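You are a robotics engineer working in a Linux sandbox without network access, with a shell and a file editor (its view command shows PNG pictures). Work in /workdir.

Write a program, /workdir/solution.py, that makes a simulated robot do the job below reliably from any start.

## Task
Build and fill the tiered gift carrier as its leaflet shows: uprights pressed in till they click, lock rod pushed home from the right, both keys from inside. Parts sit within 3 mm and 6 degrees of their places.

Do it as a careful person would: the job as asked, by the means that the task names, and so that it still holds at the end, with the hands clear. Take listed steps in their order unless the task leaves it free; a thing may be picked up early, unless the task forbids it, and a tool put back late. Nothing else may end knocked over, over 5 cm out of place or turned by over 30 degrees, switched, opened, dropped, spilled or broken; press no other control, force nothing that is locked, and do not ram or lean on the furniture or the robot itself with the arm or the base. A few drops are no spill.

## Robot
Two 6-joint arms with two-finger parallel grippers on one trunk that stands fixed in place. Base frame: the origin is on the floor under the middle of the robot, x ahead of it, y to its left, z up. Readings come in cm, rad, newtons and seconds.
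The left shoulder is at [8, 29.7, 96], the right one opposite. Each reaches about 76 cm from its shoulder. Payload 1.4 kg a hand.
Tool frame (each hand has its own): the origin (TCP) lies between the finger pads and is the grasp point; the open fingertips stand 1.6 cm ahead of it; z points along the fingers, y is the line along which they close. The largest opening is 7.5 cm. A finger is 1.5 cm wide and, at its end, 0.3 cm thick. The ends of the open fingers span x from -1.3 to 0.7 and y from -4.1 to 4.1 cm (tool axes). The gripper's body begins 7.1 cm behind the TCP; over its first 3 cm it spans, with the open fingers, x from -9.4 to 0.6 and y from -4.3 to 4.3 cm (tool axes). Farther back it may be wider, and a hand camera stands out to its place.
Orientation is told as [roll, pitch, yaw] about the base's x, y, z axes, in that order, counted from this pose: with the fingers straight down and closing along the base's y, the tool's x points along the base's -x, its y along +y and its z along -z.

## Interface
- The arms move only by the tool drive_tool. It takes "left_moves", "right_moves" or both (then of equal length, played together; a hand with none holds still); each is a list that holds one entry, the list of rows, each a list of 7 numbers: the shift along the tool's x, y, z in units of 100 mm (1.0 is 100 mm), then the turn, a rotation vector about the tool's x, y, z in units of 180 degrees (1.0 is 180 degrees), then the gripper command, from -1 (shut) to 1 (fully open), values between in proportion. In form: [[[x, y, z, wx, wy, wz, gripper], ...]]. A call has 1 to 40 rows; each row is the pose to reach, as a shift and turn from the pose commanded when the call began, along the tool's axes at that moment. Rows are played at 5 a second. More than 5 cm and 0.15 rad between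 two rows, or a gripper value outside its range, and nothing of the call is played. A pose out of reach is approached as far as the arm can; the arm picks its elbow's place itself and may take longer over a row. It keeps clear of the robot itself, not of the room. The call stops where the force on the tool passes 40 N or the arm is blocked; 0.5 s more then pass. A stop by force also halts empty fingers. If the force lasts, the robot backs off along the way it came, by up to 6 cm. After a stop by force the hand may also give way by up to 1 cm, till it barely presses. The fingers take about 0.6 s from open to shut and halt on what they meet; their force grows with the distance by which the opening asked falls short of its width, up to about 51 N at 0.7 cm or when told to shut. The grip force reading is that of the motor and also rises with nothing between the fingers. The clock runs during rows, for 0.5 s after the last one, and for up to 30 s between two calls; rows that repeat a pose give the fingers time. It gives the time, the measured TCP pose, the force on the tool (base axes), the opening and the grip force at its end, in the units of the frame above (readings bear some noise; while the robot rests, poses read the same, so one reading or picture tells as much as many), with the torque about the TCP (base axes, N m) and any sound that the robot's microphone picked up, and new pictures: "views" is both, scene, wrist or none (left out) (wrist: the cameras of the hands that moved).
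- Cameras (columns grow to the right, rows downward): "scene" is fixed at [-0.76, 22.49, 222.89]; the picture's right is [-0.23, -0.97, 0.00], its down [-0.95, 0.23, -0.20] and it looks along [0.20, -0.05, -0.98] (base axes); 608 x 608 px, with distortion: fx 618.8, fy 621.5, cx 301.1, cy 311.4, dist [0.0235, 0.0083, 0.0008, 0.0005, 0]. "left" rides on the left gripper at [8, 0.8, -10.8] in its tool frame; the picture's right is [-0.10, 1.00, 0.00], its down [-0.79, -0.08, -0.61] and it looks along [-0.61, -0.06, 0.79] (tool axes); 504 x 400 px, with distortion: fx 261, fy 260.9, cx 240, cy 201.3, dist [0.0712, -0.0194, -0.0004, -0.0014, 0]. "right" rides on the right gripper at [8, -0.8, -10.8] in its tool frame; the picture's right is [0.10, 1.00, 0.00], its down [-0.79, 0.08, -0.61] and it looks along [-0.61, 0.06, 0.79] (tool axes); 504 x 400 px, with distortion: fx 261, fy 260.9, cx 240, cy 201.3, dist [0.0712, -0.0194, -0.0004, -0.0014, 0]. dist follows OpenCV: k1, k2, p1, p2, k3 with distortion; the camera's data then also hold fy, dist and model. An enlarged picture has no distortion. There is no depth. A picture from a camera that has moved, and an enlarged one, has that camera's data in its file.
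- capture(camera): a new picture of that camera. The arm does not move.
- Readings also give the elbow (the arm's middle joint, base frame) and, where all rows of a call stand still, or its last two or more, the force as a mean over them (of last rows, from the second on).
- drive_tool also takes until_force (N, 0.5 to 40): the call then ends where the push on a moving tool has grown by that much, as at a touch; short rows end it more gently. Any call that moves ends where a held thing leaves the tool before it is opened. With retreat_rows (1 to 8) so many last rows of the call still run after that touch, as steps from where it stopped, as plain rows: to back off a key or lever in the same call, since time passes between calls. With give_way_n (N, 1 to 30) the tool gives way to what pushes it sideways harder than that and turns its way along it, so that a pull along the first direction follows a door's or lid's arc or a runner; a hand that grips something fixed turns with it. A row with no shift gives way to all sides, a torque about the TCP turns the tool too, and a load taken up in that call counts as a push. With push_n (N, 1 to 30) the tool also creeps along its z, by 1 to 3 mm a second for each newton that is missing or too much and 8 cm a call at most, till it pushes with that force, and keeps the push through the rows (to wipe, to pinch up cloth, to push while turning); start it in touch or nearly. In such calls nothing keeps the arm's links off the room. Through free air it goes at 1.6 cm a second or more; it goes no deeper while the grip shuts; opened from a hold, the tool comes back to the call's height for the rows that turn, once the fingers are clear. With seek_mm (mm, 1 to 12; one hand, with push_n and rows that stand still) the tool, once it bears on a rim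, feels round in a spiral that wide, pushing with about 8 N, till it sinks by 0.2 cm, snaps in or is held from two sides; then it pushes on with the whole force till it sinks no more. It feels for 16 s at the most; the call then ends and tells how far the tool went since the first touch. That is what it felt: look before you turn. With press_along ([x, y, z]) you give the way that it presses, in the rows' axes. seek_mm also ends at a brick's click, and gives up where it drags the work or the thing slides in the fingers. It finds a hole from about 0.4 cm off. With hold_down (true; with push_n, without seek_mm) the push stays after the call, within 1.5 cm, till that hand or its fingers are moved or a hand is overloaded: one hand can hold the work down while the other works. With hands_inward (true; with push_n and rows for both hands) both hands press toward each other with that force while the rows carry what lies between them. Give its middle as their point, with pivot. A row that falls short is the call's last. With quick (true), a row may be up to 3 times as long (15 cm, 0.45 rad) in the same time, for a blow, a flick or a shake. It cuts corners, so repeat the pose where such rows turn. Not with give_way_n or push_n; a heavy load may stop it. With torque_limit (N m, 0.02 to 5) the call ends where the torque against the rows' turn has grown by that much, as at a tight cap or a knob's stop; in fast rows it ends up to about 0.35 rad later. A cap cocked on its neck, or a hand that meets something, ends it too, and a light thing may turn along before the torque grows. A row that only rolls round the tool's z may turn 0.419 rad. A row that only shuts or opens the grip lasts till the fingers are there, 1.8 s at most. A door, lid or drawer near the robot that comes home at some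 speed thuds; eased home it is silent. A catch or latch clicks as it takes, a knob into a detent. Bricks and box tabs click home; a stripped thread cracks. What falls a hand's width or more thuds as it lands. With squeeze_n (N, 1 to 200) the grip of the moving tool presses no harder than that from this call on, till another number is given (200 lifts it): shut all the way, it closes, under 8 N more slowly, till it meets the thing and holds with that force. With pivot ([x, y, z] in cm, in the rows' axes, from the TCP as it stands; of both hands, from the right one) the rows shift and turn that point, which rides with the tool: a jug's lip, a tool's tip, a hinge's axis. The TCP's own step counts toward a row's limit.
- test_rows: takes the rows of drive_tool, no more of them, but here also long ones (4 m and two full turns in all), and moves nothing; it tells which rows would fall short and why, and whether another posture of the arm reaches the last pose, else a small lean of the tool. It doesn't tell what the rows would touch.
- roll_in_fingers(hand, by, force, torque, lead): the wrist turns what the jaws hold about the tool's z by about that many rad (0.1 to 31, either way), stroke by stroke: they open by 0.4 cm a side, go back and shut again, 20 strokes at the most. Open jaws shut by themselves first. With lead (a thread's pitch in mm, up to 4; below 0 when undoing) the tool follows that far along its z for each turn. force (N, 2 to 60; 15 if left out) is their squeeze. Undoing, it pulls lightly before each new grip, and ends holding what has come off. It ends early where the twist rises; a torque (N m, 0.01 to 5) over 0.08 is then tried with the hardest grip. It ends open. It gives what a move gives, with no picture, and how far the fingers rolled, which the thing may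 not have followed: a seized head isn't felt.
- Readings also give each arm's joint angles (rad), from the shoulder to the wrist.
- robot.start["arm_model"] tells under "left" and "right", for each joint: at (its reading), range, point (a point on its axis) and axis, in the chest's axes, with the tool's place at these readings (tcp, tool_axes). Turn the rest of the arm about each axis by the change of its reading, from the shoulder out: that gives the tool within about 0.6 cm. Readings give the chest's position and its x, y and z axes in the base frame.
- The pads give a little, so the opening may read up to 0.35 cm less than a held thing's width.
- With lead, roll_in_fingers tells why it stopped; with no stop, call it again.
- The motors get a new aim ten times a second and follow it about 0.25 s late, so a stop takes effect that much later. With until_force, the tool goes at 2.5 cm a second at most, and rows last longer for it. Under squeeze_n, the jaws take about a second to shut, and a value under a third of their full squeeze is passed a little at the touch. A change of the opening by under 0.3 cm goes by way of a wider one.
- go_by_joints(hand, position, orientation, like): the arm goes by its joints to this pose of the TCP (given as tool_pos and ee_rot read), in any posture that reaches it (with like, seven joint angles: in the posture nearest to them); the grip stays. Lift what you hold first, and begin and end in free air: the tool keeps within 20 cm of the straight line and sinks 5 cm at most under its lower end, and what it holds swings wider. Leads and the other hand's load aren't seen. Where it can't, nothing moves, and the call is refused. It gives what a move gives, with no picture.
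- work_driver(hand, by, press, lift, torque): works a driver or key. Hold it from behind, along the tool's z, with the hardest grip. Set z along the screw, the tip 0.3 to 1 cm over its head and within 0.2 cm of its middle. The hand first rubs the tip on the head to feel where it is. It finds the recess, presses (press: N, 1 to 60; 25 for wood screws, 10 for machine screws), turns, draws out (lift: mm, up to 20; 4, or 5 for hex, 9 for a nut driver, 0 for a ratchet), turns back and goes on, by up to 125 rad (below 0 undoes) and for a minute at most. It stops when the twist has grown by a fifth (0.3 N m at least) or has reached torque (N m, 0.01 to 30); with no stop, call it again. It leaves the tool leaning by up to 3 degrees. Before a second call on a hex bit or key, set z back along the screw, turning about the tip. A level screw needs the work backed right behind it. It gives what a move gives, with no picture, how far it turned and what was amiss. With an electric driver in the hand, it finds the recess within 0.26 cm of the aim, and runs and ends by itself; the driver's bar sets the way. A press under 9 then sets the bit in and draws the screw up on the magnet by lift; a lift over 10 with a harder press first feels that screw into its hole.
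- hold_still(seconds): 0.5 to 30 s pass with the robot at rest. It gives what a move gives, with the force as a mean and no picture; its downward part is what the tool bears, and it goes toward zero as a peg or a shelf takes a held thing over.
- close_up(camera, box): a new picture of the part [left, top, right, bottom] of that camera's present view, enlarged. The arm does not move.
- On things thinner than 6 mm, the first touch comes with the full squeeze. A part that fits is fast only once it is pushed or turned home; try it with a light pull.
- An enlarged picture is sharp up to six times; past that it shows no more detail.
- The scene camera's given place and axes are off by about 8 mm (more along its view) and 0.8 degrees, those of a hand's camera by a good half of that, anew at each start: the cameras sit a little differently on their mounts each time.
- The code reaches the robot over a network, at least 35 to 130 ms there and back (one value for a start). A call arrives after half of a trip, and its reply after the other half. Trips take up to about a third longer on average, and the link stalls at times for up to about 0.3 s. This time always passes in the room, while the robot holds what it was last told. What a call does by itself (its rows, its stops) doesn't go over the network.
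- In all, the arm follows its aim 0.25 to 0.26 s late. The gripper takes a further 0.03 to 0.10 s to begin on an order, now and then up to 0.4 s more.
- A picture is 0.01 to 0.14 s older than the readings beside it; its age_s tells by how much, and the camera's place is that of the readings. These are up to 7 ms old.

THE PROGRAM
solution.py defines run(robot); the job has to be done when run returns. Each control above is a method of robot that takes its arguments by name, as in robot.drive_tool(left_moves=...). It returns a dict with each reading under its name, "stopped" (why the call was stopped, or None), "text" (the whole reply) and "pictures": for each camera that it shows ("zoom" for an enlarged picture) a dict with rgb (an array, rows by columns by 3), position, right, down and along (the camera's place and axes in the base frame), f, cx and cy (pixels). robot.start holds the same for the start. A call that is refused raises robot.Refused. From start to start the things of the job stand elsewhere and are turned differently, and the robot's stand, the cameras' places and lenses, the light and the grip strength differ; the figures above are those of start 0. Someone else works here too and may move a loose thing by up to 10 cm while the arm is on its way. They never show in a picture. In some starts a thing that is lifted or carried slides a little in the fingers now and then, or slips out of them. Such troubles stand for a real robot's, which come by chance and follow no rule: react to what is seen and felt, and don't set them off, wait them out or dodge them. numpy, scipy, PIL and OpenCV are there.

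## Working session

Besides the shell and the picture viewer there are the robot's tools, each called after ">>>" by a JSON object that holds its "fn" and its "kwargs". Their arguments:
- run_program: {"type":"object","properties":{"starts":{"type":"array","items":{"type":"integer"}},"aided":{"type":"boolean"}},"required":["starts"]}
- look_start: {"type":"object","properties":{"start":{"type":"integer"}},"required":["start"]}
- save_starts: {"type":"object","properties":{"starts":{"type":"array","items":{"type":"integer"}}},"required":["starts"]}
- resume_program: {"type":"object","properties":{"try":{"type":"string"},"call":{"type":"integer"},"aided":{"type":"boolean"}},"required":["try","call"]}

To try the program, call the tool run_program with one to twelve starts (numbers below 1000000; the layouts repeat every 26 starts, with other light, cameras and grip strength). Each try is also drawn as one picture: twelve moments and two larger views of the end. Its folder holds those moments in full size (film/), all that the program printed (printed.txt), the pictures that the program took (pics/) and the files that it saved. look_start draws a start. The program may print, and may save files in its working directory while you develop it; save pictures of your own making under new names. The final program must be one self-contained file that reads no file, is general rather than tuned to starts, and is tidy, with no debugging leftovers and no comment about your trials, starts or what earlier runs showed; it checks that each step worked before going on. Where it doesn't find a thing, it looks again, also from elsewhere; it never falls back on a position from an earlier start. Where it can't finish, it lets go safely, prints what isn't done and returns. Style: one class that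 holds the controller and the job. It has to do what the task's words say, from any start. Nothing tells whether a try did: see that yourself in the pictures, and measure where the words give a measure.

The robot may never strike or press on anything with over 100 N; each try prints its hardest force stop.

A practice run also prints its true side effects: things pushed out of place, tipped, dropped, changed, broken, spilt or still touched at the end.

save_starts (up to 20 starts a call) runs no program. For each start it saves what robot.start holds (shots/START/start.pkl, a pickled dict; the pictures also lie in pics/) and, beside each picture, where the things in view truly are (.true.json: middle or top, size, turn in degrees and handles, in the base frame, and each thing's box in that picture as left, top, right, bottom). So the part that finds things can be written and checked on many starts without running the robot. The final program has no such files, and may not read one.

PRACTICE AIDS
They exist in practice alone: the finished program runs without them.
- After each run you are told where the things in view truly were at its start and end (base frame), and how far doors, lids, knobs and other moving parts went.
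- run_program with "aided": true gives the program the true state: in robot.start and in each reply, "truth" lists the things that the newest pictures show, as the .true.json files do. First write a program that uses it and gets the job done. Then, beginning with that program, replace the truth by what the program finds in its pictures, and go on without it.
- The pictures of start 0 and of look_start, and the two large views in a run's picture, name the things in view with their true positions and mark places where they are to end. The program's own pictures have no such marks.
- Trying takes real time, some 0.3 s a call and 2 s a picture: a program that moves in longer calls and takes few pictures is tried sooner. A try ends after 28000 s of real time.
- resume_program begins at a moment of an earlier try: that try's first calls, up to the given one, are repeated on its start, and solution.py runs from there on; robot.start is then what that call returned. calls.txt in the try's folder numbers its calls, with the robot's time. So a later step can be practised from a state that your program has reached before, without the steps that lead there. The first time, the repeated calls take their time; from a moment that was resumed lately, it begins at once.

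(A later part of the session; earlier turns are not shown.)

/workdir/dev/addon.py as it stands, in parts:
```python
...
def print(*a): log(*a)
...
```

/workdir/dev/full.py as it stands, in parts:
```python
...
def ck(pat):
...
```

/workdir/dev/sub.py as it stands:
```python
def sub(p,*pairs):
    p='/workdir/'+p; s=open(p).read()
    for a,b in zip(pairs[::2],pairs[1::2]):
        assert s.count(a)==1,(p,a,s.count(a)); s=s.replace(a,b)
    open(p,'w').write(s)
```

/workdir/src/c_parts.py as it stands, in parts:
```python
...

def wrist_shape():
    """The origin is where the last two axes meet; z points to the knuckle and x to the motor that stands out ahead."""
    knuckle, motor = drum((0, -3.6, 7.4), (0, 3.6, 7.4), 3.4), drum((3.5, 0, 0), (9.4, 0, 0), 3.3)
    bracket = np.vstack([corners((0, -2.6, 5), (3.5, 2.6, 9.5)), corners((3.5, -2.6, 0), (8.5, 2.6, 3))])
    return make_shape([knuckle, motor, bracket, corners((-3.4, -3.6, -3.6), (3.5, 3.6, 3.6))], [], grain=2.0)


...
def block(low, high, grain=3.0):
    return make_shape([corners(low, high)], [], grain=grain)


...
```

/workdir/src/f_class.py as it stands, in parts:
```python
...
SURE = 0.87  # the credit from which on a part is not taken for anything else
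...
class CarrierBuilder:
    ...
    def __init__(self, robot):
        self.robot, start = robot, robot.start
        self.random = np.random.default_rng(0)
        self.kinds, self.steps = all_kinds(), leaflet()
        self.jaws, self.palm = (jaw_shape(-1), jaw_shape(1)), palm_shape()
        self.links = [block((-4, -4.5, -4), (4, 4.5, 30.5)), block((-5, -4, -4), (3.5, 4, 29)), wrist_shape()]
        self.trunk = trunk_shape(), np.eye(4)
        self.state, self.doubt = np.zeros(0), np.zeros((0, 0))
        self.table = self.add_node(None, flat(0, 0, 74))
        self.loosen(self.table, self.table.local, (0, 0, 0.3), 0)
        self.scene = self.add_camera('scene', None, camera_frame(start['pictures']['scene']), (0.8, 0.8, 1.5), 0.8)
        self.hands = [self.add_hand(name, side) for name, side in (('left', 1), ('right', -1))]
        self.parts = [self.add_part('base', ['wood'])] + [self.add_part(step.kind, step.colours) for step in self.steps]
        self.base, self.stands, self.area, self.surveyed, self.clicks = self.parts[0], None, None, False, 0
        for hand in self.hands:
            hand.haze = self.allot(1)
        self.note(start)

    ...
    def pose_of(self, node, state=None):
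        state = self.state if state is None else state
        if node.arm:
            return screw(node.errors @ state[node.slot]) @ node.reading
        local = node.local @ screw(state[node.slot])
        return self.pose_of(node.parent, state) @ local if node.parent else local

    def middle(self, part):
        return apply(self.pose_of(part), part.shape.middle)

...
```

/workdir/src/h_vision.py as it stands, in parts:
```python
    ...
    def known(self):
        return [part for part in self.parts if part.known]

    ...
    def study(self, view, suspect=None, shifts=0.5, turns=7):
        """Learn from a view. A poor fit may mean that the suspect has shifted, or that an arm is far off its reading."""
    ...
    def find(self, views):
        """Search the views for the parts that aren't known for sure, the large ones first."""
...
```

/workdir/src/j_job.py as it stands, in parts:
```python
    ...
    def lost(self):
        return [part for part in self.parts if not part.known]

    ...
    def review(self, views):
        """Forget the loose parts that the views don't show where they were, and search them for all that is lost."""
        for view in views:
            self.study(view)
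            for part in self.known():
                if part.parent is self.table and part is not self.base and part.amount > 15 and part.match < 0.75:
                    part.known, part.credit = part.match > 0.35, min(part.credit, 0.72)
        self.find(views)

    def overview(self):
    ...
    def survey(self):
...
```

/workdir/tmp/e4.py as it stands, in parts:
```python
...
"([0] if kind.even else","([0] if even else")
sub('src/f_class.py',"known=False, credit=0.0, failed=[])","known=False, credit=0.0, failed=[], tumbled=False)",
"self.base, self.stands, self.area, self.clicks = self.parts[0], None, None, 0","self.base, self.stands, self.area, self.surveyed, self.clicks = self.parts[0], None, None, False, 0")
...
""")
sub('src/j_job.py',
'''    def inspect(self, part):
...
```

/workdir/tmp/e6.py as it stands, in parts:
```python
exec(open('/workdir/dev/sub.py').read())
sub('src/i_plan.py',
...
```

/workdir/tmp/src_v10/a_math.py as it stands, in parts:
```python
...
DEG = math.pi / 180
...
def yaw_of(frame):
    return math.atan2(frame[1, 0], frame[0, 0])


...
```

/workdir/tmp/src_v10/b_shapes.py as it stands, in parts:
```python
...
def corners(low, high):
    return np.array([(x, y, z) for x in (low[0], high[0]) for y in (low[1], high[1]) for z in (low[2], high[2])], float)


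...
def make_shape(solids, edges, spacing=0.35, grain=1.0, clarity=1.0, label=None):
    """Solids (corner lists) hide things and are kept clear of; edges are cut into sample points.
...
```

View /workdir/tmp/a.jpg

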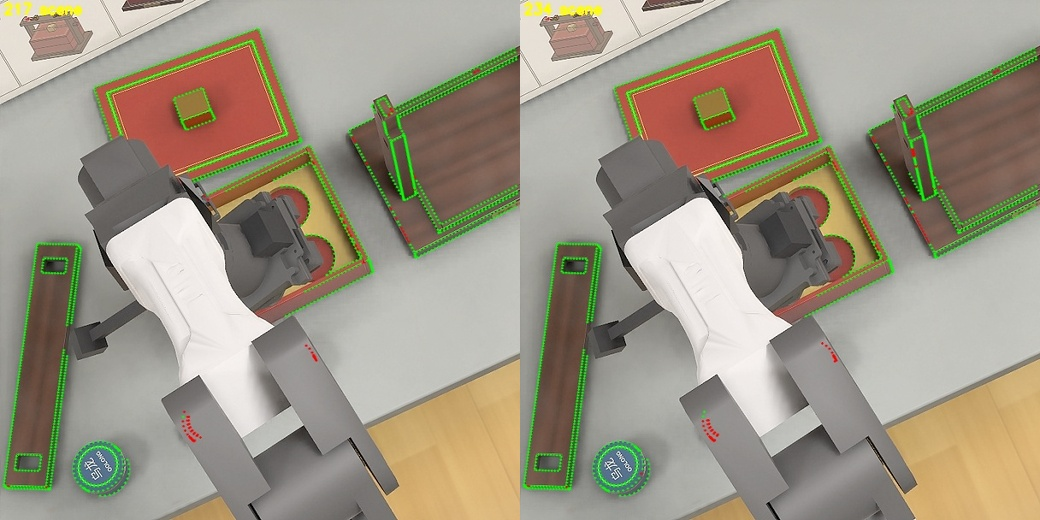

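```bash
cd /workdir && cat src/i_plan.py; python3 tmp/v.py 480 038_start65:44 038_start65:455 038_start73:44
```

```text
    # ------------------------------------------------------------ planning how to hold a part

    def make_leg(self, part, grips, frames, offsets, costs, spare, back, leans=(0,)):
        """Each grip with the part at each of the frames: the tool poses on the way there, and what each hand makes of them."""
        tools = np.array(frames)[None] @ np.array([grip.tool for grip in grips])[:, None]
        widths = np.array([[grip.width] for grip in grips])
        costs = np.hstack([costs + np.zeros(tools.shape[:2]) + ((widths + 1.5) * lean) ** 2 * 6 for lean in leans])
        tools = np.hstack([leaned(tools, widths, lean) for lean in leans])
        tools = np.stack([pose(offset) @ tools for offset in [0 * Z, *offsets]] + [tools @ pose(-Z * back)], axis=2)
        room = np.array([joint_room(hand.arm, tools).min(-1) for hand in self.hands])
        level, outline = tools[:, :, 0, 2], np.vstack([shape.hull for shape in (*self.jaws, self.palm)])
        lowest = (level[..., :3] @ outline.T).min(-1) + level[..., 3] - widths / 2 * np.abs(level[..., 1]) - self.height()
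        cost = np.where((room > 0.07) & (costs < 7) & (lowest > -0.3), cramp(room), np.inf) + costs
        return Record(part=part, grips=grips, frames=list(frames) * len(leans), tools=tools, cost=cost, spare=spare,
                      checked=np.zeros(cost.shape, bool),
                      obstacles=self.bodies(other for other in self.parts if other is not part) + [self.trunk])

    def check(self, leg, index):
        """Add what the clearances and the arm's errors cost for one way to hold the part."""
        hand, grip, least = self.hands[index[0]], leg.grips[index[1]], 9.0
        tools, own, beyond = leg.tools[index[1:]], [(leg.part.shape, leg.frames[index[2]])], 0.0
        for number, tool in enumerate(tools):
            movers = self.gripper(tool, grip.width + 2 * leg.spare)
            least = min(least, gap_between(movers, leg.obstacles), gap_between(movers, own) + 0.3 if number == 0 else 9)
            if least < 0.15:
                break
            body, arm = skins(movers), self.arm_bodies(hand, joint_angles(hand.arm, tool))[1:]
            body = body[np.linalg.norm(body - tool[:3, 3], axis=1) > 4.5]
            least = min(least, self.free_gaps(body).min() - 0.3, gap_between(arm, leg.obstacles[:-1]) - 0.9)
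            beyond = max(beyond, -0.3 - self.free_gaps(skins(arm[1:])).min())
        extra = np.inf
        if least >= 0.15 and beyond < 2:
            true, read = joint_room(hand.arm, np.array([tools, [self.reading_for(hand, tool) for tool in tools]])).min(1)
            if read > 0.015:
                extra = 2 * max(0.0, 0.7 - least) ** 2 / least + 12 * beyond ** 2 + max(0.0, cramp(read) - cramp(true))
        leg.checked[index], leg.cost[index] = True, leg.cost[index] + extra

    def grip_costs(self, part, grips):
        """For each hand and grip; those like one that has failed cost more."""
        costs = np.array([[grip.cost for grip in grips]] * 2)
        for hand, tool in part.failed:
            costs[int(hand is self.hands[1])] += [0.4 + 2 * math.exp(-(apart(tool, grip.tool)[1] / 0.25) ** 2) for grip in grips]
        return costs

    def best_of(self, leg, costs=0.0, only=None):
        """The cheapest way to do a single leg, with any hand or only one: the hand, its pose and the part's."""
        costs = costs + np.array([[0 if only is None or only is hand else np.inf] for hand in self.hands])
        for _ in range(1500):
            totals = leg.cost + costs[..., None]
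            index = np.unravel_index(totals.argmin(), totals.shape)
            if not np.isfinite(totals[index]):
                break
            if leg.checked[index]:
                return self.hands[index[0]], leg.tools[index[1:]][0], leg.frames[index[2]]
            self.check(leg, index)
        raise Setback('no hand gets there')

    def cheapest(self, legs):
        """The cheapest way from the first leg to the last; at each leg between, the part is set down and gripped anew."""
        pick, *stages, place = legs
        part, grips = pick.part, self.grip_costs(pick.part, pick.grips)
        for _ in range(5000):
            held, lying = [pick.cost.min(-1) + grips], []
            for stage in stages:
                lying.append((held[-1][..., None] + stage.cost).min((0, 1)))
                held.append((stage.cost + lying[-1]).min(-1) + grips)
            totals = held.pop() + place.cost.min(-1)
            if not np.isfinite(totals.min()):
                break
            way = np.unravel_index(totals.argmin(), totals.shape)
            uses = [(place, (*way, place.cost[way].argmin()))]
            for stage in stages[::-1]:
                spot, later = (stage.cost[way] + lying.pop()).argmin(), way
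                way = np.unravel_index((held.pop() + stage.cost[..., spot]).argmin(), totals.shape)
                uses = [(stage, (*way, spot)), (stage, (*later, spot))] + uses
            start, (leg, end) = (*way, pick.cost[way].argmin()), uses[0]
            waiting = [(leg, index) for leg, index in [(pick, start), *uses[::-1]] if not leg.checked[index]]
            if not waiting:
                return Record(part=part, cost=totals.min(), hand=self.hands[way[0]], grip=pick.grips[way[1]],
                              pick=pick.tools[start[1:]][0], goal=leg.frames[end[2]], path=None, astray=part.parent is self.base)
            self.check(*waiting[0])
        return None

    def places(self, part, step):
        """The poses, in the base's frame, in which the part may be let go, and their costs."""
        places = [(step.place @ twin, 0.0) for twin in part.kind.twins]
        if part.name == 'key':
            places = [(step.place @ pose((-short, 0, 0.06), turn(Y * 2 * DEG)), short ** 2) for short in (0.9, 1.3)]
        if part.name in ('finger', 'tin') and step.place[0, 3]:
            for lean in (7 * DEG, 12 * DEG):
                tipped = pose(Z * part.shape.hull[:, 0].max() * math.sin(lean), turn(-Y * lean * np.sign(step.place[0, 3])))
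                places += [(step.place @ tipped @ twin, 40 * lean ** 2) for twin in part.kind.twins]
        return places

    def stages(self, part, rest, farthest, count):
        """Free spots on the table where the part could be set down; it costs if it may overhang."""
        low, high = self.area
        free = np.ones(GRID.shape[:2], np.uint8)
        for shape, frame in self.bodies(other for other in self.parts if other is not part):
            cv2.fillConvexPoly(free, cv2.convexHull(cells(apply(frame, shape.hull))), 0)
        spots = self.random.uniform((*(low + 2), 0), (farthest, high[1], 2 * math.pi), (100 * count, 3))
        outline = np.unique(apply(rest, part.shape.skin)[:, :2].round(), axis=0)
        points = spots[:, None, :2] + outline @ Rotation.from_rotvec(-spots[:, 2:] * Z).as_matrix()[:, :2, :2]
        columns, rows = np.clip(cells(points), 0, np.array(free.shape[::-1]) - 1).T
        gaps = cv2.distanceTransform(free, cv2.DIST_L2, 3)[rows, columns].min(0) * CELL
        fitting = np.flatnonzero((gaps > 1.5) & (points < high + 3).all((1, 2)))[:count]
        return [(flat(*spots[k, :2], self.height(), spots[k, 2]) @ rest, 0.2 * np.maximum(low - points[k], 0).max()) for k in fitting]

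    def pick_leg(self, part, grips):
        self.stands.least = skins(self.bodies([part]))[:, 0].max() + 1
        frames = [self.pose_of(part) @ twin for twin in part.kind.twins[:None if part.kind.even else 1]]
        return self.make_leg(part, grips, frames, [Z * 2.5], 0.0, 0.5, 5.0, part.kind.leans)

    def stage_leg(self, part, grips, rests, farthest=50):
        spots = [spot for rest in rests for spot in self.stages(part, rest, farthest, max(200 // len(rests), 50))]
        if not spots:
            raise Setback('there is no free spot on the table')
        costs = [1.5 + cost + 100 * (1 - rest_of(part.kind, frame)[2, :3] @ frame[2, :3]) for frame, cost in spots]
        return self.make_leg(part, grips, [frame for frame, _ in spots], [Z * 2.5], costs, 0.5, 5.0)

    def righting(self, part):
        """How to begin turning a fallen part the right way up; it may be let go a little short of a quarter turn."""
        flips, tips = part.kind.flips, [turn(12 * DEG * axis) for axis in (0 * X, X, -X, Y, -Y)]
        rests = [resting(part.shape.points, tip @ rest[:3, :3]) for rest in part.kind.rests for tip in tips]
        pick, stage, goal = self.pick_leg(part, flips), self.stage_leg(part, flips, rests[5:]), self.stage_leg(part, flips, rests[:5])
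        plans = (self.cheapest([pick, *[stage] * hops, goal]) for hops in range(4))
        return next((plan for plan in plans if plan), None)

    def plan(self, part, step, patient=True):
        """How to take a part in along a path to its place, or to a spot from which another grip can."""
        base, grips = self.site(step), part.kind.grips
        if rest_of(part.kind, self.pose_of(part)) is not part.kind.rest:
            return self.righting(part)
        frames, costs = zip(*self.places(part, step))
        path = [offset + (step.place[:3, 3] - frames[0][:3, 3]) * (1, 1, 0) for offset in step.path]
        offsets = [base[:3, :3] @ offset for offset in path]
        offsets += [offsets[0] * share for share in (0.25, 0.5, 0.75) if np.linalg.norm(offsets[0]) > 8]
        pick = self.pick_leg(part, grips)
        place = self.make_leg(part, grips, [base @ frame for frame in frames], offsets, np.array(costs), 0.3, 0.0)
        best = self.cheapest([pick, place])
        if best:
            best.path = [shifted(inverse(base) @ best.goal, offset) for offset in path + [0 * Z]]
        if best is None or best.cost > 6 and patient:
            with suppress(Setback):
                stage = self.stage_leg(part, grips, [part.kind.rest])
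                for hops in (1, 2, 3):
                    if hops == 1 or best is None or best.cost > 6 * hops:
                        plan = self.cheapest([pick, *[stage] * hops, place])
                        best = plan if best is None or plan and plan.cost < best.cost else best
        return best

    def foresight(self, part):
        """How to move a part that the carrier, once it stands, would put out of reach; None if there is no need or no way."""
        carrier = [(self.kinds[step.kind].shape, self.pose_of(self.base) @ step.place)
                   for step in self.steps if step.kind in ('upright', *TIERS)]
        now, later = (self.pick_leg(part, part.kind.grips) for _ in range(2))
        later.obstacles = carrier + [self.trunk]
        easy, hard = self.cheapest([now, now]), self.cheapest([later, later])
        if easy is None or hard and hard.cost < easy.cost + 10:
            return None
        stage = self.stage_leg(part, part.kind.grips, [part.kind.rest], self.middle(part)[0] - 2)
        stage.obstacles = carrier + stage.obstacles
        return self.cheapest([now, stage])

    def vantage(self, hand, part, twists):
        """A pose of the tool, well clear of everything, from which its camera tells these freedoms of a part."""
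        frame, middle = self.pose_of(part), self.middle(part)
        lead = pose(-EYE - (17 + part.shape.radius) * unit((-0.45, 0, 1)))
        tools = [flat(*middle, heading * DEG) @ pose(rotation=turn(-Y * tilt * DEG) @ DOWN) @ lead
                 for heading in range(0, 360, 20) for tilt in (-10, 5, 20, 35)]
        tools = [tool for tool in tools if joint_room(hand.arm, tool) > 0.1]
        if not tools:
            raise Setback('no hand gets there')
        costs = [[4 * self.blur(hand, tool, part, twists) + 0.5 * apart(tool, self.pose_of(hand))[1]] for tool in tools]
        views = [Record(tool=inverse(frame) @ tool, width=5.0) for tool in tools]
        return self.best_of(self.make_leg(part, views, [frame], [X, -X, Y, -Y, -Z], np.array(costs), 0.5, 0.0), only=hand)[1]

    def fence(self):
        """The parts as they are laid out tell where there is table; a stand rises just behind them, on either side."""
        if self.base.known:
            laid_out = [self.base] + [part for part in self.parts if part.credit > 0.75 and part.name != 'key']
            points, (x, y, _) = skins(self.bodies(laid_out)), self.middle(self.base)
            left, right = (points[side * (points[:, 1] - y - 8) > 0, 0].max(initial=x + 14) + 4 for side in (1, -1))
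            self.stands = Record(split=y + 8, left=left, right=right, least=0.0)
            self.area = points[:, :2].min(0), points[:, :2].max(0)

    def site(self, step):
        """The base's frame, as the part that bears this step's part has it."""
        return self.pose_of(step.support.part) @ inverse(step.support.seat) if step.support else self.pose_of(self.base)

    def choose(self, step, patient):
        """The best plan among the loose parts that would do for a step."""
        parts = [part for part in self.known() if part.name == step.kind and step.colours in (None, part.colours)
                 and not any(other.part is part for other in self.steps)]
        astray = [part for part in parts if part.parent is self.base]
        plans = [plan for plan in (self.plan(part, step, patient) for part in astray or parts) if plan]
        if not plans:
            raise Setback('no hand can take it there' if parts else 'it is not found')
        return min(plans, key=lambda plan: plan.cost)
```

View /workdir/tmp/a.jpg

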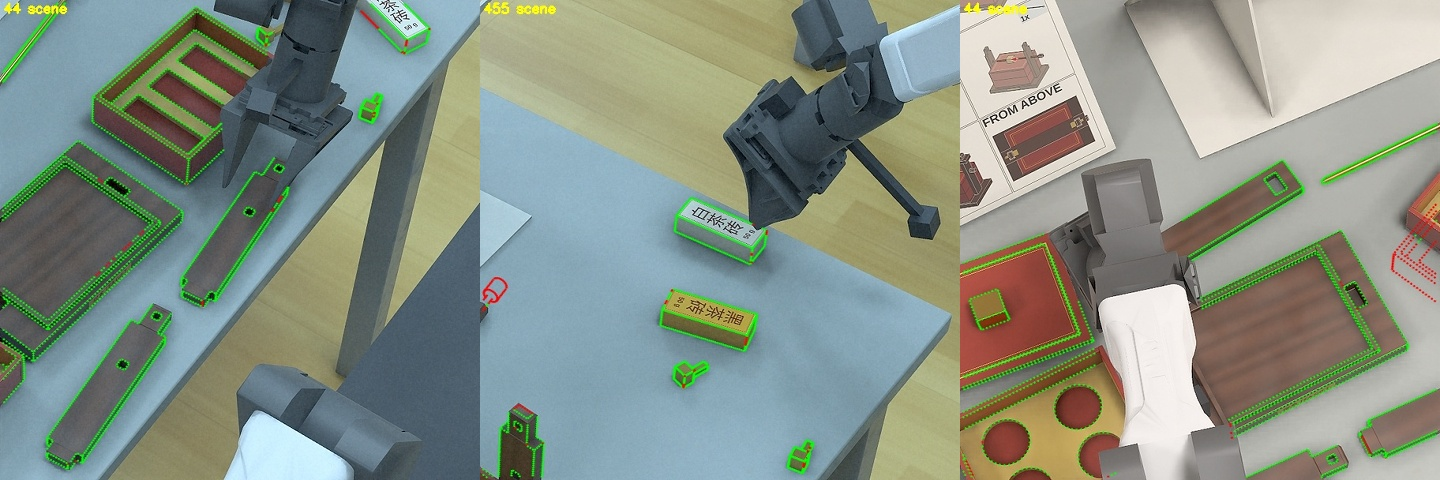

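```bash
cd /workdir && cat src/e_find.py; grep -n " rod:" runs/038_start65/log.txt | sed -E 's/^([0-9]+):\s*([0-9]+).*see (\w+) (f[0-9]+).*(rod:[^ ]+).*/\2 \3 \4 \5/' | head -40 | tr '\n' ';'
```

```text
# ---------------------------------------------------------------- finding things by their colour and outline

COLOURS = dict(table=(0, 0, 0), shadow=(0, 0, -0.6), black=(0, 0, -1.5), white=(0.08, -0.08, 0.43),
               wood=(0.31, -0.12, -0.7), red=(0.9, -0.13, -0.63), gold=(0.23, -0.65, -0.2), orange=(0.38, -1.2, -0.2),
               blue=(-0.23, 0.25, -0.35), green=(-0.28, -0.39, -0.3))
CELL = 0.3
GRID = np.stack(np.meshgrid(np.arange(12, 80, CELL), np.arange(-75, 75, CELL)), axis=-1)


def cells(points):
    return ((points[..., :2] - GRID[0, 0]) / CELL).round().astype(np.int32)


def from_above(view, image, height):
    """An image of the view, laid out over the level plane at that height; and which cells it covers."""
    points = np.dstack([GRID, np.full(GRID.shape[:2], height)])
    pixels = project(view, points)[0].astype(np.float32)
    return cv2.remap(image, pixels, None, cv2.INTER_LINEAR), in_picture(view, points)


def colour_map(view, height):
    """For each pixel the number of the nearest colour, taken relative to the colour of the table."""
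    tone = np.log(cv2.GaussianBlur(view.rgb, (0, 0), 0.7).astype(np.float32) + 8)
    colour = np.dstack([tone[..., 0] - tone[..., 1], tone[..., 2] - tone[..., 1], tone.mean(2)])
    plan, covered = from_above(view, colour, height)
    grey = plan[covered & (GRID[..., 0] > 25) & (GRID[..., 0] < 62)]
    grey = grey[(np.abs(grey[:, :2]).max(1) < 0.25) & (grey[:, 2] > 4.0)]
    colour -= np.median(grey, axis=0) if len(grey) > 100 else (-0.04, -0.02, 4.9)
    return np.argmin([(((colour - np.float32(entry)) * np.float32((1, 1, 0.4))) ** 2).sum(2)
                      for entry in COLOURS.values()], axis=0)


def paint(image, view, points):
    """Clear the image where the view shows the hull of the points."""
    pixels, depth = project(view, points)
    if depth.min() > 3:
        cv2.fillConvexPoly(image, cv2.convexHull(pixels.round().astype(np.int32)), 0)


def without(view, colours, bodies):
    """The colour map with these bodies painted over in the table's colour."""
    colours = colours.astype(np.uint8)
    for shape, frame in bodies:
        paint(colours, view, apply(frame, shape.hull))
    return colours


def stencils(shape, frame, sight):
    """Filters that take the mean over the shape's outline, as seen along the sight line, and over a band around it."""
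    size, fine = 2 * math.ceil((shape.radius + 4) / CELL) + 1, CELL / 3
    inside = np.zeros((3 * size, 3 * size), np.uint8)
    for piece in shape.pieces:
        points = apply(frame, piece)
        shadow = (points[:, :2] - points[:, 2:] * sight[:2] / sight[2]) / fine + 3 * size // 2
        cv2.fillConvexPoly(inside, cv2.convexHull(shadow.round().astype(np.int32)), 1)
    away = cv2.distanceTransform(1 - inside, cv2.DIST_L2, 3) * fine
    return [cv2.resize(np.float32(9 * area / area.sum()), (size, size), interpolation=cv2.INTER_AREA)
            for area in (inside, (away > 0.5) & (away < 1.7))]


def print_shown(view, shape, frame, others):
    """Above 0 if the view shows print where a body has its label, below 0 if it shows that face plain."""
    eye, points = view.frame[:3, 3], apply(frame, shape.label)
    points = points[in_picture(view, points) & ~hidden(eye, points, others)]
    columns, rows = project(view, points)[0].round().astype(int).T
    slopes = np.hypot(*[slope[rows, columns] for slope in view.slopes]).max(1, initial=0)
    facing = np.clip(3 * frame[:3, 2] @ unit(eye - frame[:3, 3]) - 0.6, 0, 1)
    return facing * (np.clip(slopes / 0.03 - 0.5, 0, 1) - 0.2).sum() / len(shape.label)


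def credit(view, wanted, shape, frame, others):
    """How well (0 to 1) the view bears out a body: by its edges in all directions, and by the wanted colour."""
    edges = visible_edges(view, [(shape, frame)], others)
    if len(edges.owner) < 8:
        return 0.0
    steps, trust = edge_steps(view, edges, 1.5)
    support, amount = edges.weight * trust * (np.abs(steps) < 1.5), edges.weight.sum()
    match = support.sum() / max(amount, 5)
    due, found = ((edges.normals * weights[:, None]).T @ edges.normals for weights in (edges.weight, support))
    weakest = np.linalg.eigvals(np.linalg.solve(due + np.eye(2), found + match * np.eye(2))).real.min()
    outside = np.ones(wanted.shape, np.uint8)
    for piece in shape.pieces:
        paint(outside, view, apply(frame, piece))
    away = cv2.distanceTransform(outside, cv2.DIST_L2, 3) * project(view, apply(frame, shape.middle))[1] / view.f
    filled, spilt = (wanted[area].sum() / max(area.sum(), 1) for area in (away == 0, (away > 0.25) & (away < 1)))
    shown = in_picture(view, apply(frame, shape.hull)).mean()
    side_up = 1 if shape.label is None else min(1, 0.9 + print_shown(view, shape, frame, others))
    return (match + weakest) / 2 * (0.7 + 0.3 * shown) * min(1, 0.5 + filled) * (1 - spilt) * min(1, 0.6 + amount / 60) * side_up


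def sightings(view, colours, kind, rest, names, height, others):
    """Where the view shows a part of this kind, in these colours, resting so at this height: (credit, pose)."""
    extent = np.ptp(apply(rest, kind.shape.hull), axis=0)
    wanted = np.isin(colours, [list(COLOURS).index(name) for name in names])
    layers, covered = from_above(view, np.float32(np.dstack([wanted, colours > 1])), height + extent[2] / 2)
    if layers[..., 0].sum() * CELL ** 2 < 0.08 * extent[0] * extent[1]:
        return []
    left, top, width, depth = cv2.boundingRect((layers[..., 0] > 0.3).astype(np.uint8))
    window = np.s_[max(top - 9, 0):top + depth + 9, max(left - 9, 0):left + width + 9]
    sight = np.r_[GRID[layers[..., 0] > 0.3].mean(0), height] - view.frame[:3, 3]
    even = kind.even and rest is kind.rest
    yaws = np.arange(0, math.pi if even else 2 * math.pi, np.clip(0.6 * extent[:2].min() / extent.max(), 0.05, 0.25))
    scores = []
    for yaw in yaws:
        inside, around = stencils(kind.shape, flat(0, 0, -extent[2] / 2, yaw) @ rest, sight)
        scores.append(cv2.filter2D(layers[window][..., 0], -1, inside) - 1.5 * cv2.filter2D(layers[window][..., 1], -1, around))
    best, headings, found = np.max(scores, axis=0) * covered[window], yaws[np.argmax(scores, axis=0)], []
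    while best.max() > 0.25 and len(found) < 4:
        cell = np.unravel_index(best.argmax(), best.shape)
        spot, tries = GRID[window][cell], []
        for swing in ([0] if even else [0, math.pi]) + ([-0.4, 0.4] if extent.max() < 4 else []):
            frame = flat(*spot, height, headings[cell] + swing)
            twists = freedom(frame, (0.5, 0.5, 0.2), (0.3, 0.3, 5 if extent.max() > 6 else 10))
            frame = fit_alone(view, kind.shape, frame @ rest, twists, others)
            tries.append((credit(view, wanted, kind.shape, frame, others), frame))
        found.append(max(tries, key=lambda entry: entry[0]))
        best[np.linalg.norm(GRID[window] - spot, axis=2) < max(2.5, 0.45 * extent[:2].max())] = 0
    return found
22 left f266 rod:1.00/44(0.6);27 left f271 rod:1.00/4(1.5);31 left f266 rod:0.98/44(1.9);35 scene f2021 rod:0.96/99(0.4);44 scene f2535 rod:1.00/64(0.1);44 scene f2535 rod:1.00/60(0.0);48 scene f1681 rod:0.93/80(0.1);49 scene f1681 rod:0.92/80(0.1);52 scene f1924 rod:0.74/59(0.1);52 scene f1764 rod:0.93/84(0.1);69 left f266 rod:1.00/28(6.0);71 left f322 rod:0.93/34(0.2);76 left f324 rod:0.76/30(0.9);88 left f266 rod:1.00/23(1.5);89 scene f3697 rod:1.00/9(0.4);89 scene f3697 rod:1.00/9(0.3);98 scene f2535 rod:1.00/60(0.0);110 scene f4662 rod:1.00/58(0.1);116 scene f4684 rod:1.00/45(0.1);122 scene f4666 rod:1.00/58(0.1);126 scene f4662 rod:1.00/44(0.0);139 scene f3753 rod:1.00/144(0.1);148 left f266 rod:1.00/23(2.3);149 left f270 rod:1.00/24(0.1);151 left f266 rod:1.00/24(1.2);159 left f266 rod:1.00/26(0.8);175 scene f2740 rod:1.00/40(0.0);186 scene f2884 rod:1.00/29(0.0);187 left f266 rod:0.59/45(1.9);191 scene f2913 rod:1.00/37(0.0);192 left f266 rod:0.95/47(0.3);197 left f404 rod:0.84/62(2.1);198 scene f3283 rod:1.00/38(0.1);218 left f398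 rod:1.00/4(1.2);220 left f266 rod:1.00/31(0.2);220 left f266 rod:1.00/31(0.2);223 left f266 rod:0.56/10(1.8);223 left f266 rod:0.56/10(1.8);248 left f399 rod:0.50/31(2.4);250 left f331 rod:0.97/26(0.2);
```

```bash
cd /workdir && cat dev/replay.py dev/full.py; ls runs/038_start65/ck*; grep -n "def rod_\|def key_" -A12 src/c_parts.py | head -40; sed -n '/^def all_kinds/,$p' src/c_parts.py
```

```text
# offline replay: Tape(run) is a robot that returns the recorded replies
exec(open('/workdir/dev/full.py').read())
class Tape:
    class Refused(Exception): pass
    def __init__(s,run):
        s.d=sorted(glob.glob('/workdir/runs/%s'%run) or glob.glob('/workdir/runs/%s*'%run))[0]; s.R=[e for e in raw(run) if e['name']!='aim']
        class U(pickle.Unpickler):
            def find_class(q,m,n): return globals().get(n) or super().find_class(m,n)
        s.start=U(open(sorted(glob.glob(s.d+'/ck_*'))[0],'rb')).load()['start']; s.n=0
        fs=sorted(glob.glob(s.d+'/pics/*zoom.json'),key=lambda f:int(os.path.basename(f).split('_')[0])); cl=[e for e in s.R if e['name']=='close_up']
        s.pics={e['n']:f for e,f in zip(cl,fs[-len(cl):])}; s.by={e['n']:e for e in s.R}
    def pic(s,n):
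        f=s.pics[n]; p=json.load(open(f)); p['rgb']=cv2.imread(f[:-4]+'png')[...,::-1]; return p
    def view(s,c,n):
        "notes the moves up to call n and gives its view"
        for k in range(s.n+1,n):
            if s.by[k]['name']!='close_up': c.note(s.by[k]['r'])
        s.n=n; name=s.by[n]['kw']['camera']; cam=c.scene if name=='scene' else [h.camera for h in c.hands if h.name==name][0]
        v=make_view(s.pic(n),c.pose_of(cam)); v.camera=cam; v.n=n; return v
    def shots(s): return [(n,s.by[n]['kw']['camera']) for n in s.pics]
    def truth(s,upto):
        out=[]
        for n in range(1,upto+1):
            for t in s.by[n]['r'].get('truth') or []:
                out=[o for o in out if o['name']!=t['name'] or np.linalg.norm(np.subtract(o['centre'],t['centre']))>1.5]+[t]
        return out
def errors(c,T):
    out=[]
    for p in c.known():
        m=apply(c.pose_of(p),p.shape.middle); L=[apply(F,p.shape.middle) for k,F in filter(None,map(from_truth,T)) if k==p.name]
        if L: out.append('%s%s'%(p.name[:3],np.round(min((m-l for l in L),key=np.linalg.norm),1)))
    return ' '.join(out)
def scores(c): return ' '.join('%s%.2f'%(p.name[:3],p.match) for p in c.known() if p.amount>6)
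exec(open('/workdir/dev/lib.py').read())
exec(compile(''.join(open(f).read() for f in sorted(glob.glob('/workdir/src/[f-z]_*.py'))),'class','exec'))
import json
def ck(pat):
    class U(pickle.Unpickler):
        def find_class(s,m,n): return globals().get(n) or super().find_class(m,n)
    d=U(open(sorted(glob.glob(pat))[-1],'rb')).load(); c=CarrierBuilder.__new__(CarrierBuilder); c.__dict__=d['d']; c.robot=Record(start=d['start'])
    c.kinds,old,c.steps=all_kinds(),c.steps,leaflet()
    for a,b in zip(c.steps,old):
        if hasattr(b,'part'): a.part,a.seat,a.done=b.part,b.seat,b.done
    for p in c.parts: p.kind=c.kinds[p.name]; p.shape=p.kind.shape
    f=CarrierBuilder(c.robot); c.links,c.palm,c.jaws,c.trunk=f.links,f.palm,f.jaws,f.trunk
    for k,v in f.__dict__.items(): c.__dict__.setdefault(k,v)
    for a,b in zip(c.hands+c.parts,f.hands+f.parts):
        for k,v in b.__dict__.items(): a.__dict__.setdefault(k,1.0 if k=='credit' else v)
    if c.area is None: c.fence()
    return c
def shot(c,run,n):
    "the view of call n of a run, with the readings of then"
    R=raw(run); e=[e for e in R if e['n']==n and e['name']=='close_up'][0]; c.note([x['r'] for x in R if x['n']<n and x['name']=='drive_tool'][-1])
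    k=[x['n'] for x in R if x['name']=='close_up'].index(n); d=glob.glob('/workdir/runs/%s*'%run)[0]
    f=sorted(glob.glob(d+'/pics/*zoom.json'),key=lambda f:int(os.path.basename(f).split('_')[0]))[-len([x for x in R if x['name']=='close_up']):][k]
    p=json.load(open(f)); p['rgb']=cv2.imread(f[:-4]+'png')[...,::-1]; cam=c.scene if e['kw']['camera']=='scene' else [h.camera for h in c.hands if h.name==e['kw']['camera']][0]
    v=make_view(p,c.pose_of(cam)); v.camera=cam; return v
def wire(view,bodies,im=None,col=(0,255,255)):
    if im is None: im=(255*(view.rgb[...,::-1]/255.)**0.7).astype(np.uint8).copy()
    for shape,F in bodies:
        for piece in shape.pieces:
            u,dp=project(view,apply(F,piece))
            if dp.min()>2: cv2.polylines(im,[cv2.convexHull(u.round().astype(np.int32))],True,col,1,cv2.LINE_AA)
    return im
runs/038_start65/ck_0039_survey.pkl
runs/038_start65/ck_0090_s1.pkl
runs/038_start65/ck_0140_s2.pkl
runs/038_start65/ck_0199_s3.pkl
runs/038_start65/ck_0233_s4.pkl
runs/038_start65/ck_0267_s5.pkl
runs/038_start65/ck_0309_s6.pkl
runs/038_start65/ck_0342_s7.pkl
runs/038_start65/ck_0410_s8.pkl
runs/038_start65/ck_0450_s9.pkl
runs/038_start65/ck_0501_s10.pkl
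runs/038_start65/ck_0538_s11.pkl
runs/038_start65/ck_0597_s12.pkl
runs/038_start65/ck_0709_s13.pkl
runs/038_start65/ck_0751_s14.pkl
runs/038_start65/ck_0861_s15.pkl
runs/038_start65/ck_0928_s16.pkl
73:def key_shape():
74-    """The origin is under the head's shoulder; the shank points along x."""
75-    head, shank = ((-1.16, -0.7, 0), (0, 0.7, 1.6)), ((0, -0.3, 0.03), (2.07, 0.3, 0.63))
76-    return make_shape([corners(*head), corners(*shank)], box_edges(*head) + box_edges(*shank, leave=(-X,)), 0.1, 0.5)
77-
78-
79:def rod_shape():
80-    """The origin is on the axis at the head's shoulder; the tip points along -x."""
81-    neck, tip, head = -18.95 * X, -19.45 * X, (0.15 * X, 1.9 * X)
82-    edges = drum_edges(0 * X, neck, 0.29, False) + drum_edges(neck, tip, 0.29, False, 0.08) + drum_edges(*head, 0.75)
83-    return make_shape([drum(0 * X, neck, 0.27), drum(*head, 0.73)], edges, 0.2, clarity=0.75)
84-
85-
86-def tin_shape():
87-    edges = drum_edges(0.15 * Z, 2.5 * Z, 2.09)
88-    edges += [edge for radius in (1.575, 1.695) for edge in outline(ring(2.6 * Z, Z, radius), Z)]
89-    return make_shape([drum(0 * Z, 2.5 * Z, 2.07)], edges, label=(1.0, 1.0, 2.6))
90-
91-
def all_kinds():
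    along, across = 0.0, math.pi / 2
    walls = [(x, -5.775, 2.7, across, 0.45, 0.02 * x * x) for x in (-4, -2, 0, 2, 4)]
    walls += [(7.775, y, 2.7, along, 0.45, 1.0) for y in (-3.9, 3.9)]
    return dict(
        base=make_kind(base_shape(), ['wood'], []),
        round=make_kind(round_tray_shape(), ['red', 'gold'], walls),
        slotted=make_kind(slotted_tray_shape(), ['red', 'gold'], walls),
        lid=make_kind(lid_shape(), ['red', 'gold'], [(0, 0, 1.6, across, 2.36, 0), (0, 0, 1.6, along, 2.78, 0)]),
        bar=make_kind(
            bar_shape(), ['wood'],
            [(x, 0, 0.12, across, 3.6, 0.015 * x * x) for x in (0, 3, 6, 8, 9.5)] + [(10.03, 0, 0.2, along, 1.33, 2.0)],
            leans=(5, 10, 15), play=(0.04, 0.3), engaged=0.8),
        upright=make_kind(
            upright_shape(), ['wood'], [(x, 0, 0.12, across, 3.6, 0.02 * (x + 1.5) ** 2) for x in (-4, -1.5, 1, 3.5)],
            rotation=turn(Y * math.pi / 2), tilts=np.r_[-48:-20:3, 21:49:3] * DEG, play=(0.03, 0.3), engaged=0.9),
        rod=make_kind(
            rod_shape(), ['gold', 'wood'], [(9.75, 0, 0.12, across, 1.45, 0), (7.0, 0, 0.1, across, 0.58, 1.0)],
            turns=24, axis=X, rotation=turn(-Y * 1.35 * DEG), leans=(7, 14, 21, 28), play=(0.08, 0.3), engaged=0.6,
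            pushes=[(11.3, 0, 0.1, heading, 0, 0) for heading in (along, across)], haze=0.15),
        finger=make_kind(
            finger_shape(), None, [(0, y, 1.25, along, 2.97, 0.05 * y * y) for y in (0, 2)],
            squeeze=25, steep=1.5, leans=(7, 12), play=(0.06, 1), engaged=0.4, haze=0.2,
            upsets=(X, Y, 2 * Y), flips=[((0, 2.9, 1.1), X, 2.97), ((0, 2.9, 1.1), Z, 2.15)]),
        tin=make_kind(
            tin_shape(), None, [(0, 0, 1.35, along, 4.18, 0), (0, 0, 1.65, along, 4.18, 0.4)],
            turns=24, squeeze=25, steep=1.0, leans=(6, 10), engaged=0.5, haze=0.12,
            upsets=(X, 2 * X), flips=[((0, 0, 1.3), X, 4.18)]),
        key=make_kind(
            key_shape(), ['gold'], [(-1.05, 0, 0.4, across, 1.4, 0), (-1.04, 0, 0.8, along, 1.16, 1.5)],
            turns=1, squeeze=25, play=(0.06, 2), engaged=0.2, haze=0.2,
            pushes=[(-2.3, 0, 0.55, heading * DEG, 0, 0) for heading in range(0, 180, 30)],
            upsets=(X, -X, -Y, 2 * X), flips=[((-0.58, 0, 0.8), Y, 1.4), ((-0.58, 0, 0.8), Z, 1.6)]))
```

```bash
cd /workdir && cat > tmp/cr.py <<'E'
exec(open('/workdir/dev/replay.py').read())
for run in sorted(glob.glob('runs/03[4-8]_start*')):
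    L=glob.glob(run+'/ck_*survey.pkl')
    if not L: continue
    try: c=ck(L[0])
    except Exception as e: print(run,'x'); continue
    print(run[5:], ' '.join('%s%.2f'%(p.name[:3],p.credit) for p in c.parts if p.credit<SURE or not p.known))
for tag in ('0039_survey','0090_s1','0410_s8','0501_s10'):
    c=ck('runs/038_start65/ck_%s.pkl'%tag); p=[p for p in c.parts if p.name=='rod'][0]; print(tag,c.middle(p),yaw_of(c.pose_of(p))/DEG,p.credit)
E
OMP_NUM_THREADS=1 python3 tmp/cr.py; grep -i "lock rod" runs/038_start65/*.txt | grep -v "^runs/038_start65/log" | cut -c1-200 | head -3
```

```text
036_start17 
036_start18 rou0.87
036_start19 tin0.86 tin0.83 lid0.86
036_start20 upr0.78 fin0.86 fin0.72 bar0.72
036_start21 slo0.72
036_start22 
036_start40 upr0.86 tin0.72 fin0.78 rod0.72
036_start42 fin0.75
037_start43 fin0.87 fin0.72
037_start45 fin0.80
037_start47 slo0.72
037_start48 
038_start46 tin0.73 fin0.72 fin0.69 rod0.71
038_start65 tin0.84 tin0.85 fin0.86 rod0.64
038_start66 upr0.85
038_start67 fin0.75 fin0.84
038_start68 fin0.81 fin0.83
038_start71 upr0.72 upr0.70 bar0.72
038_start73 slo0.72 fin0.80 lid0.83 rod0.72
038_start74 fin0.72 fin0.80
0039_survey [ 66.269 -14.231  74.584] -83.82417200003277 0.6382542842524579
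0090_s1 [ 67.27  -19.256  74.457] -83.8827551345176 0.690374899418527
0410_s8 [ 67.263 -19.228  74.381] -83.86333170070577 0.690374899418527
0501_s10 [ 66.79  -15.689  74.404] -83.88442190697926 0.8538916279611891
```

```bash
cd /workdir && python3 - <<'E'
exec(open('dev/sub.py').read())
sub('src/j_job.py','''        """Forget the loose parts that the views don't show where they were, and search them for all that is lost."""
        for view in views:
            self.study(view)
            for part in self.known():
                if part.parent is self.table and part is not self.base and part.amount > 15 and part.match < 0.75:
                    part.known, part.credit = part.match > 0.35, min(part.credit, 0.72)
        self.find(views)
''','''        """Forget each loose part that is missing in the view that should show most of it; then search for all that is lost."""
        loose, scores = [part for part in self.known() if part.parent is self.table and part is not self.base], []
        for view in views:
            self.study(view)
            scores.append([(part.amount, part.match) for part in loose])
        for part, (amount, match) in zip(loose, map(max, zip(*scores))):
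            if amount > 15 and match < 0.75:
                part.known, part.credit = match > 0.35, min(part.credit, 0.72)
        self.find(views)
''')
sub('src/e_find.py','(0.7 + 0.3 * shown)','(0.55 + 0.45 * shown)')
sub('src/c_parts.py','''def wrist_shape():''','''def forearm_shape():
    """The origin is at the elbow, where two cheeks make the link wider; z points to the knuckle."""
    return make_shape([corners((-5.5, -5.6, -5), (4.5, 5.6, 14)), corners((-5, -4, 14), (3.5, 4, 29))], [], grain=3.0)


def wrist_shape():''')
sub('src/f_class.py',"[block((-4, -4.5, -4), (4, 4.5, 30.5)), block((-5, -4, -4), (3.5, 4, 29)), wrist_shape()]","[block((-4, -4.5, -4), (4, 4.5, 30.5)), forearm_shape(), wrist_shape()]")
E
awk '$1>=245 && $1<=260' runs/038_start73/log.txt | grep -vE "mv l [0-9]{2} " | cut -c1-230 | head -40; python3 tmp/v.py 400 038_start73:250 038_start73:252 038_start73:254
```

```text
 246  585.4  711       <close_view namespace(rgb=array([[[137, 136, 131],
 246  585.4  713       GUESS tin left [0.95 0.60 0.83]
 246  585.4  714       see left f398 0.6s round:0.99/78(0.7) tin:0.96/71(0.4) tin:0.92/113(0.5) tin:0.97/123(0.3) bar:0.90/169(0.6)
 246  585.4  714     >choose round-welled tray 
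 246  585.4  717     plan ('left', 'cost 5.92', '', 'w', 0.45, 'z', '[0.81 0.03 -0.59]')
 246  585.4  717     >take round
 246  585.4  717       >reach_for round
 246  585.4  717         >park right
 246  585.4  717         >travel left [43.94 38.27 81.19] 
 247  588.5  718           mv l 1 cmd [0.00 0.00 0.00] got [0.02 -0.02 0.00] lead [-0.17 -0.11 -0.32] F [-1.3  0.1  0.6] op 1.40/1.45   
 251  595.1  727         see left f266 0.8s upright:0.99/69(2.2) round:0.88/115(1.6) tin:0.71/119(1.5) tin:0.82/29(1.7) tin:0.94/106(1.5) tin:0.98/23(3.1) bar:0.91/155(2.2)
 251  595.1  730         see scene f1980 2.3s base:0.91/351(0.0) upright:0.91/74(0.0) round:0.93/519(0.6) tin:0.97/105(0.1) tin:0.98/112(0.1) lid:0.99/527(0.1) bar:0.98/300(0.1)
 252  595.1  736         see left f414 1.4s upright:1.00/31(0.2) round:0.71/116(0.2) tin:0.66/122(0.2) tin:0.91/85(0.1) lid:0.97/6(0.2) bar:0.98/49(0.2)
 252  595.1  737         see left f414 0.7s upright:1.00/31(0.2) round:0.76/115(0.6) tin:0.67/122(0.2) tin:0.91/85(0.2) lid:0.95/6(0.2) bar:0.98/49(0.2)
 253  600.0  738         mv l 4 cmd [2.24 -0.08 -2.22] got [2.14 -0.08 -1.93] lead [-0.06 -0.15 -0.62] F [-0.6  0.3  0.8] op 1.40/1.45   
 254  600.0  739         see left f358 0.5s upright:1.00/25(1.4) round:0.77/65(1.1) tin:0.87/97(0.9) tin:0.76/99(0.7) tin:0.99/32(0.9) bar:0.95/90(0.7)
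 254  600.0  740         see left f358 1.0s upright:1.00/24(0.9) round:0.94/59(10.0) tin:0.92/96(0.8) tin:0.76/99(0.7) tin:0.99/32(1.1) bar:0.96/90(0.9)
 254  600.0  740         RETHOUGHT round
 255  601.9  741         mv l 2 cmd [0.80 0.17 -1.49] got [1.59 0.34 -0.74] lead [-0.85 -0.32 -1.37] F [-1.5  0.4  3. ] op 1.40/1.45   
 256  602.7  742         mv l 1 cmd [-0.84 -0.18 -0.69] got [-1.34 -0.33 -1.60] lead [-0.35 -0.17 -0.46] F [-0.3 -0.3  0.2] op 1.40/1.45   
 257  603.5  742         mv l 1 cmd [0.57 0.17 0.86] got [0.29 0.22 0.39] lead [-0.07 -0.22 0.01] F [ 0.4 -0.1  0.5] op 1.40/1.45   
 257  603.5  742       <reach_for [[-0.    0.59 -0.81 -0.06]
 258  604.4  743       mv l 1 cmd [0.00 0.00 0.00] got [-0.02 -0.10 -0.03] lead [-0.05 -0.12 0.04] F [-0.7 -0.8 -0.1] op 0.00/0.00 squeeze_n  
 259  605.4  743       mv l 1 cmd [0.00 0.00 0.00] got [0.15 0.03 0.16] lead [-0.20 -0.15 -0.12] F [ 0.9  0.9 -0.3] op 1.40/1.45   
 259  605.4  743       SETBACK the jaws have not closed on it as they should
 259  605.4  743     SETBACK the jaws have not closed on it as they should
 259  605.4  743   >recover
 259  605.4  743     >withdraw left
 260  607.0  744       mv l 5 cmd [0.02 -0.01 4.03] got [-0.27 -0.09 3.75] lead [0.09 -0.06 0.16] F [ 0.5 -0.1 -0.6] op 1.40/1.45   
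 260  607.0  744     >overview
 260  607.0  744       >park left
 260  607.0  744         >travel left [5.99 55.00 100.00]
```

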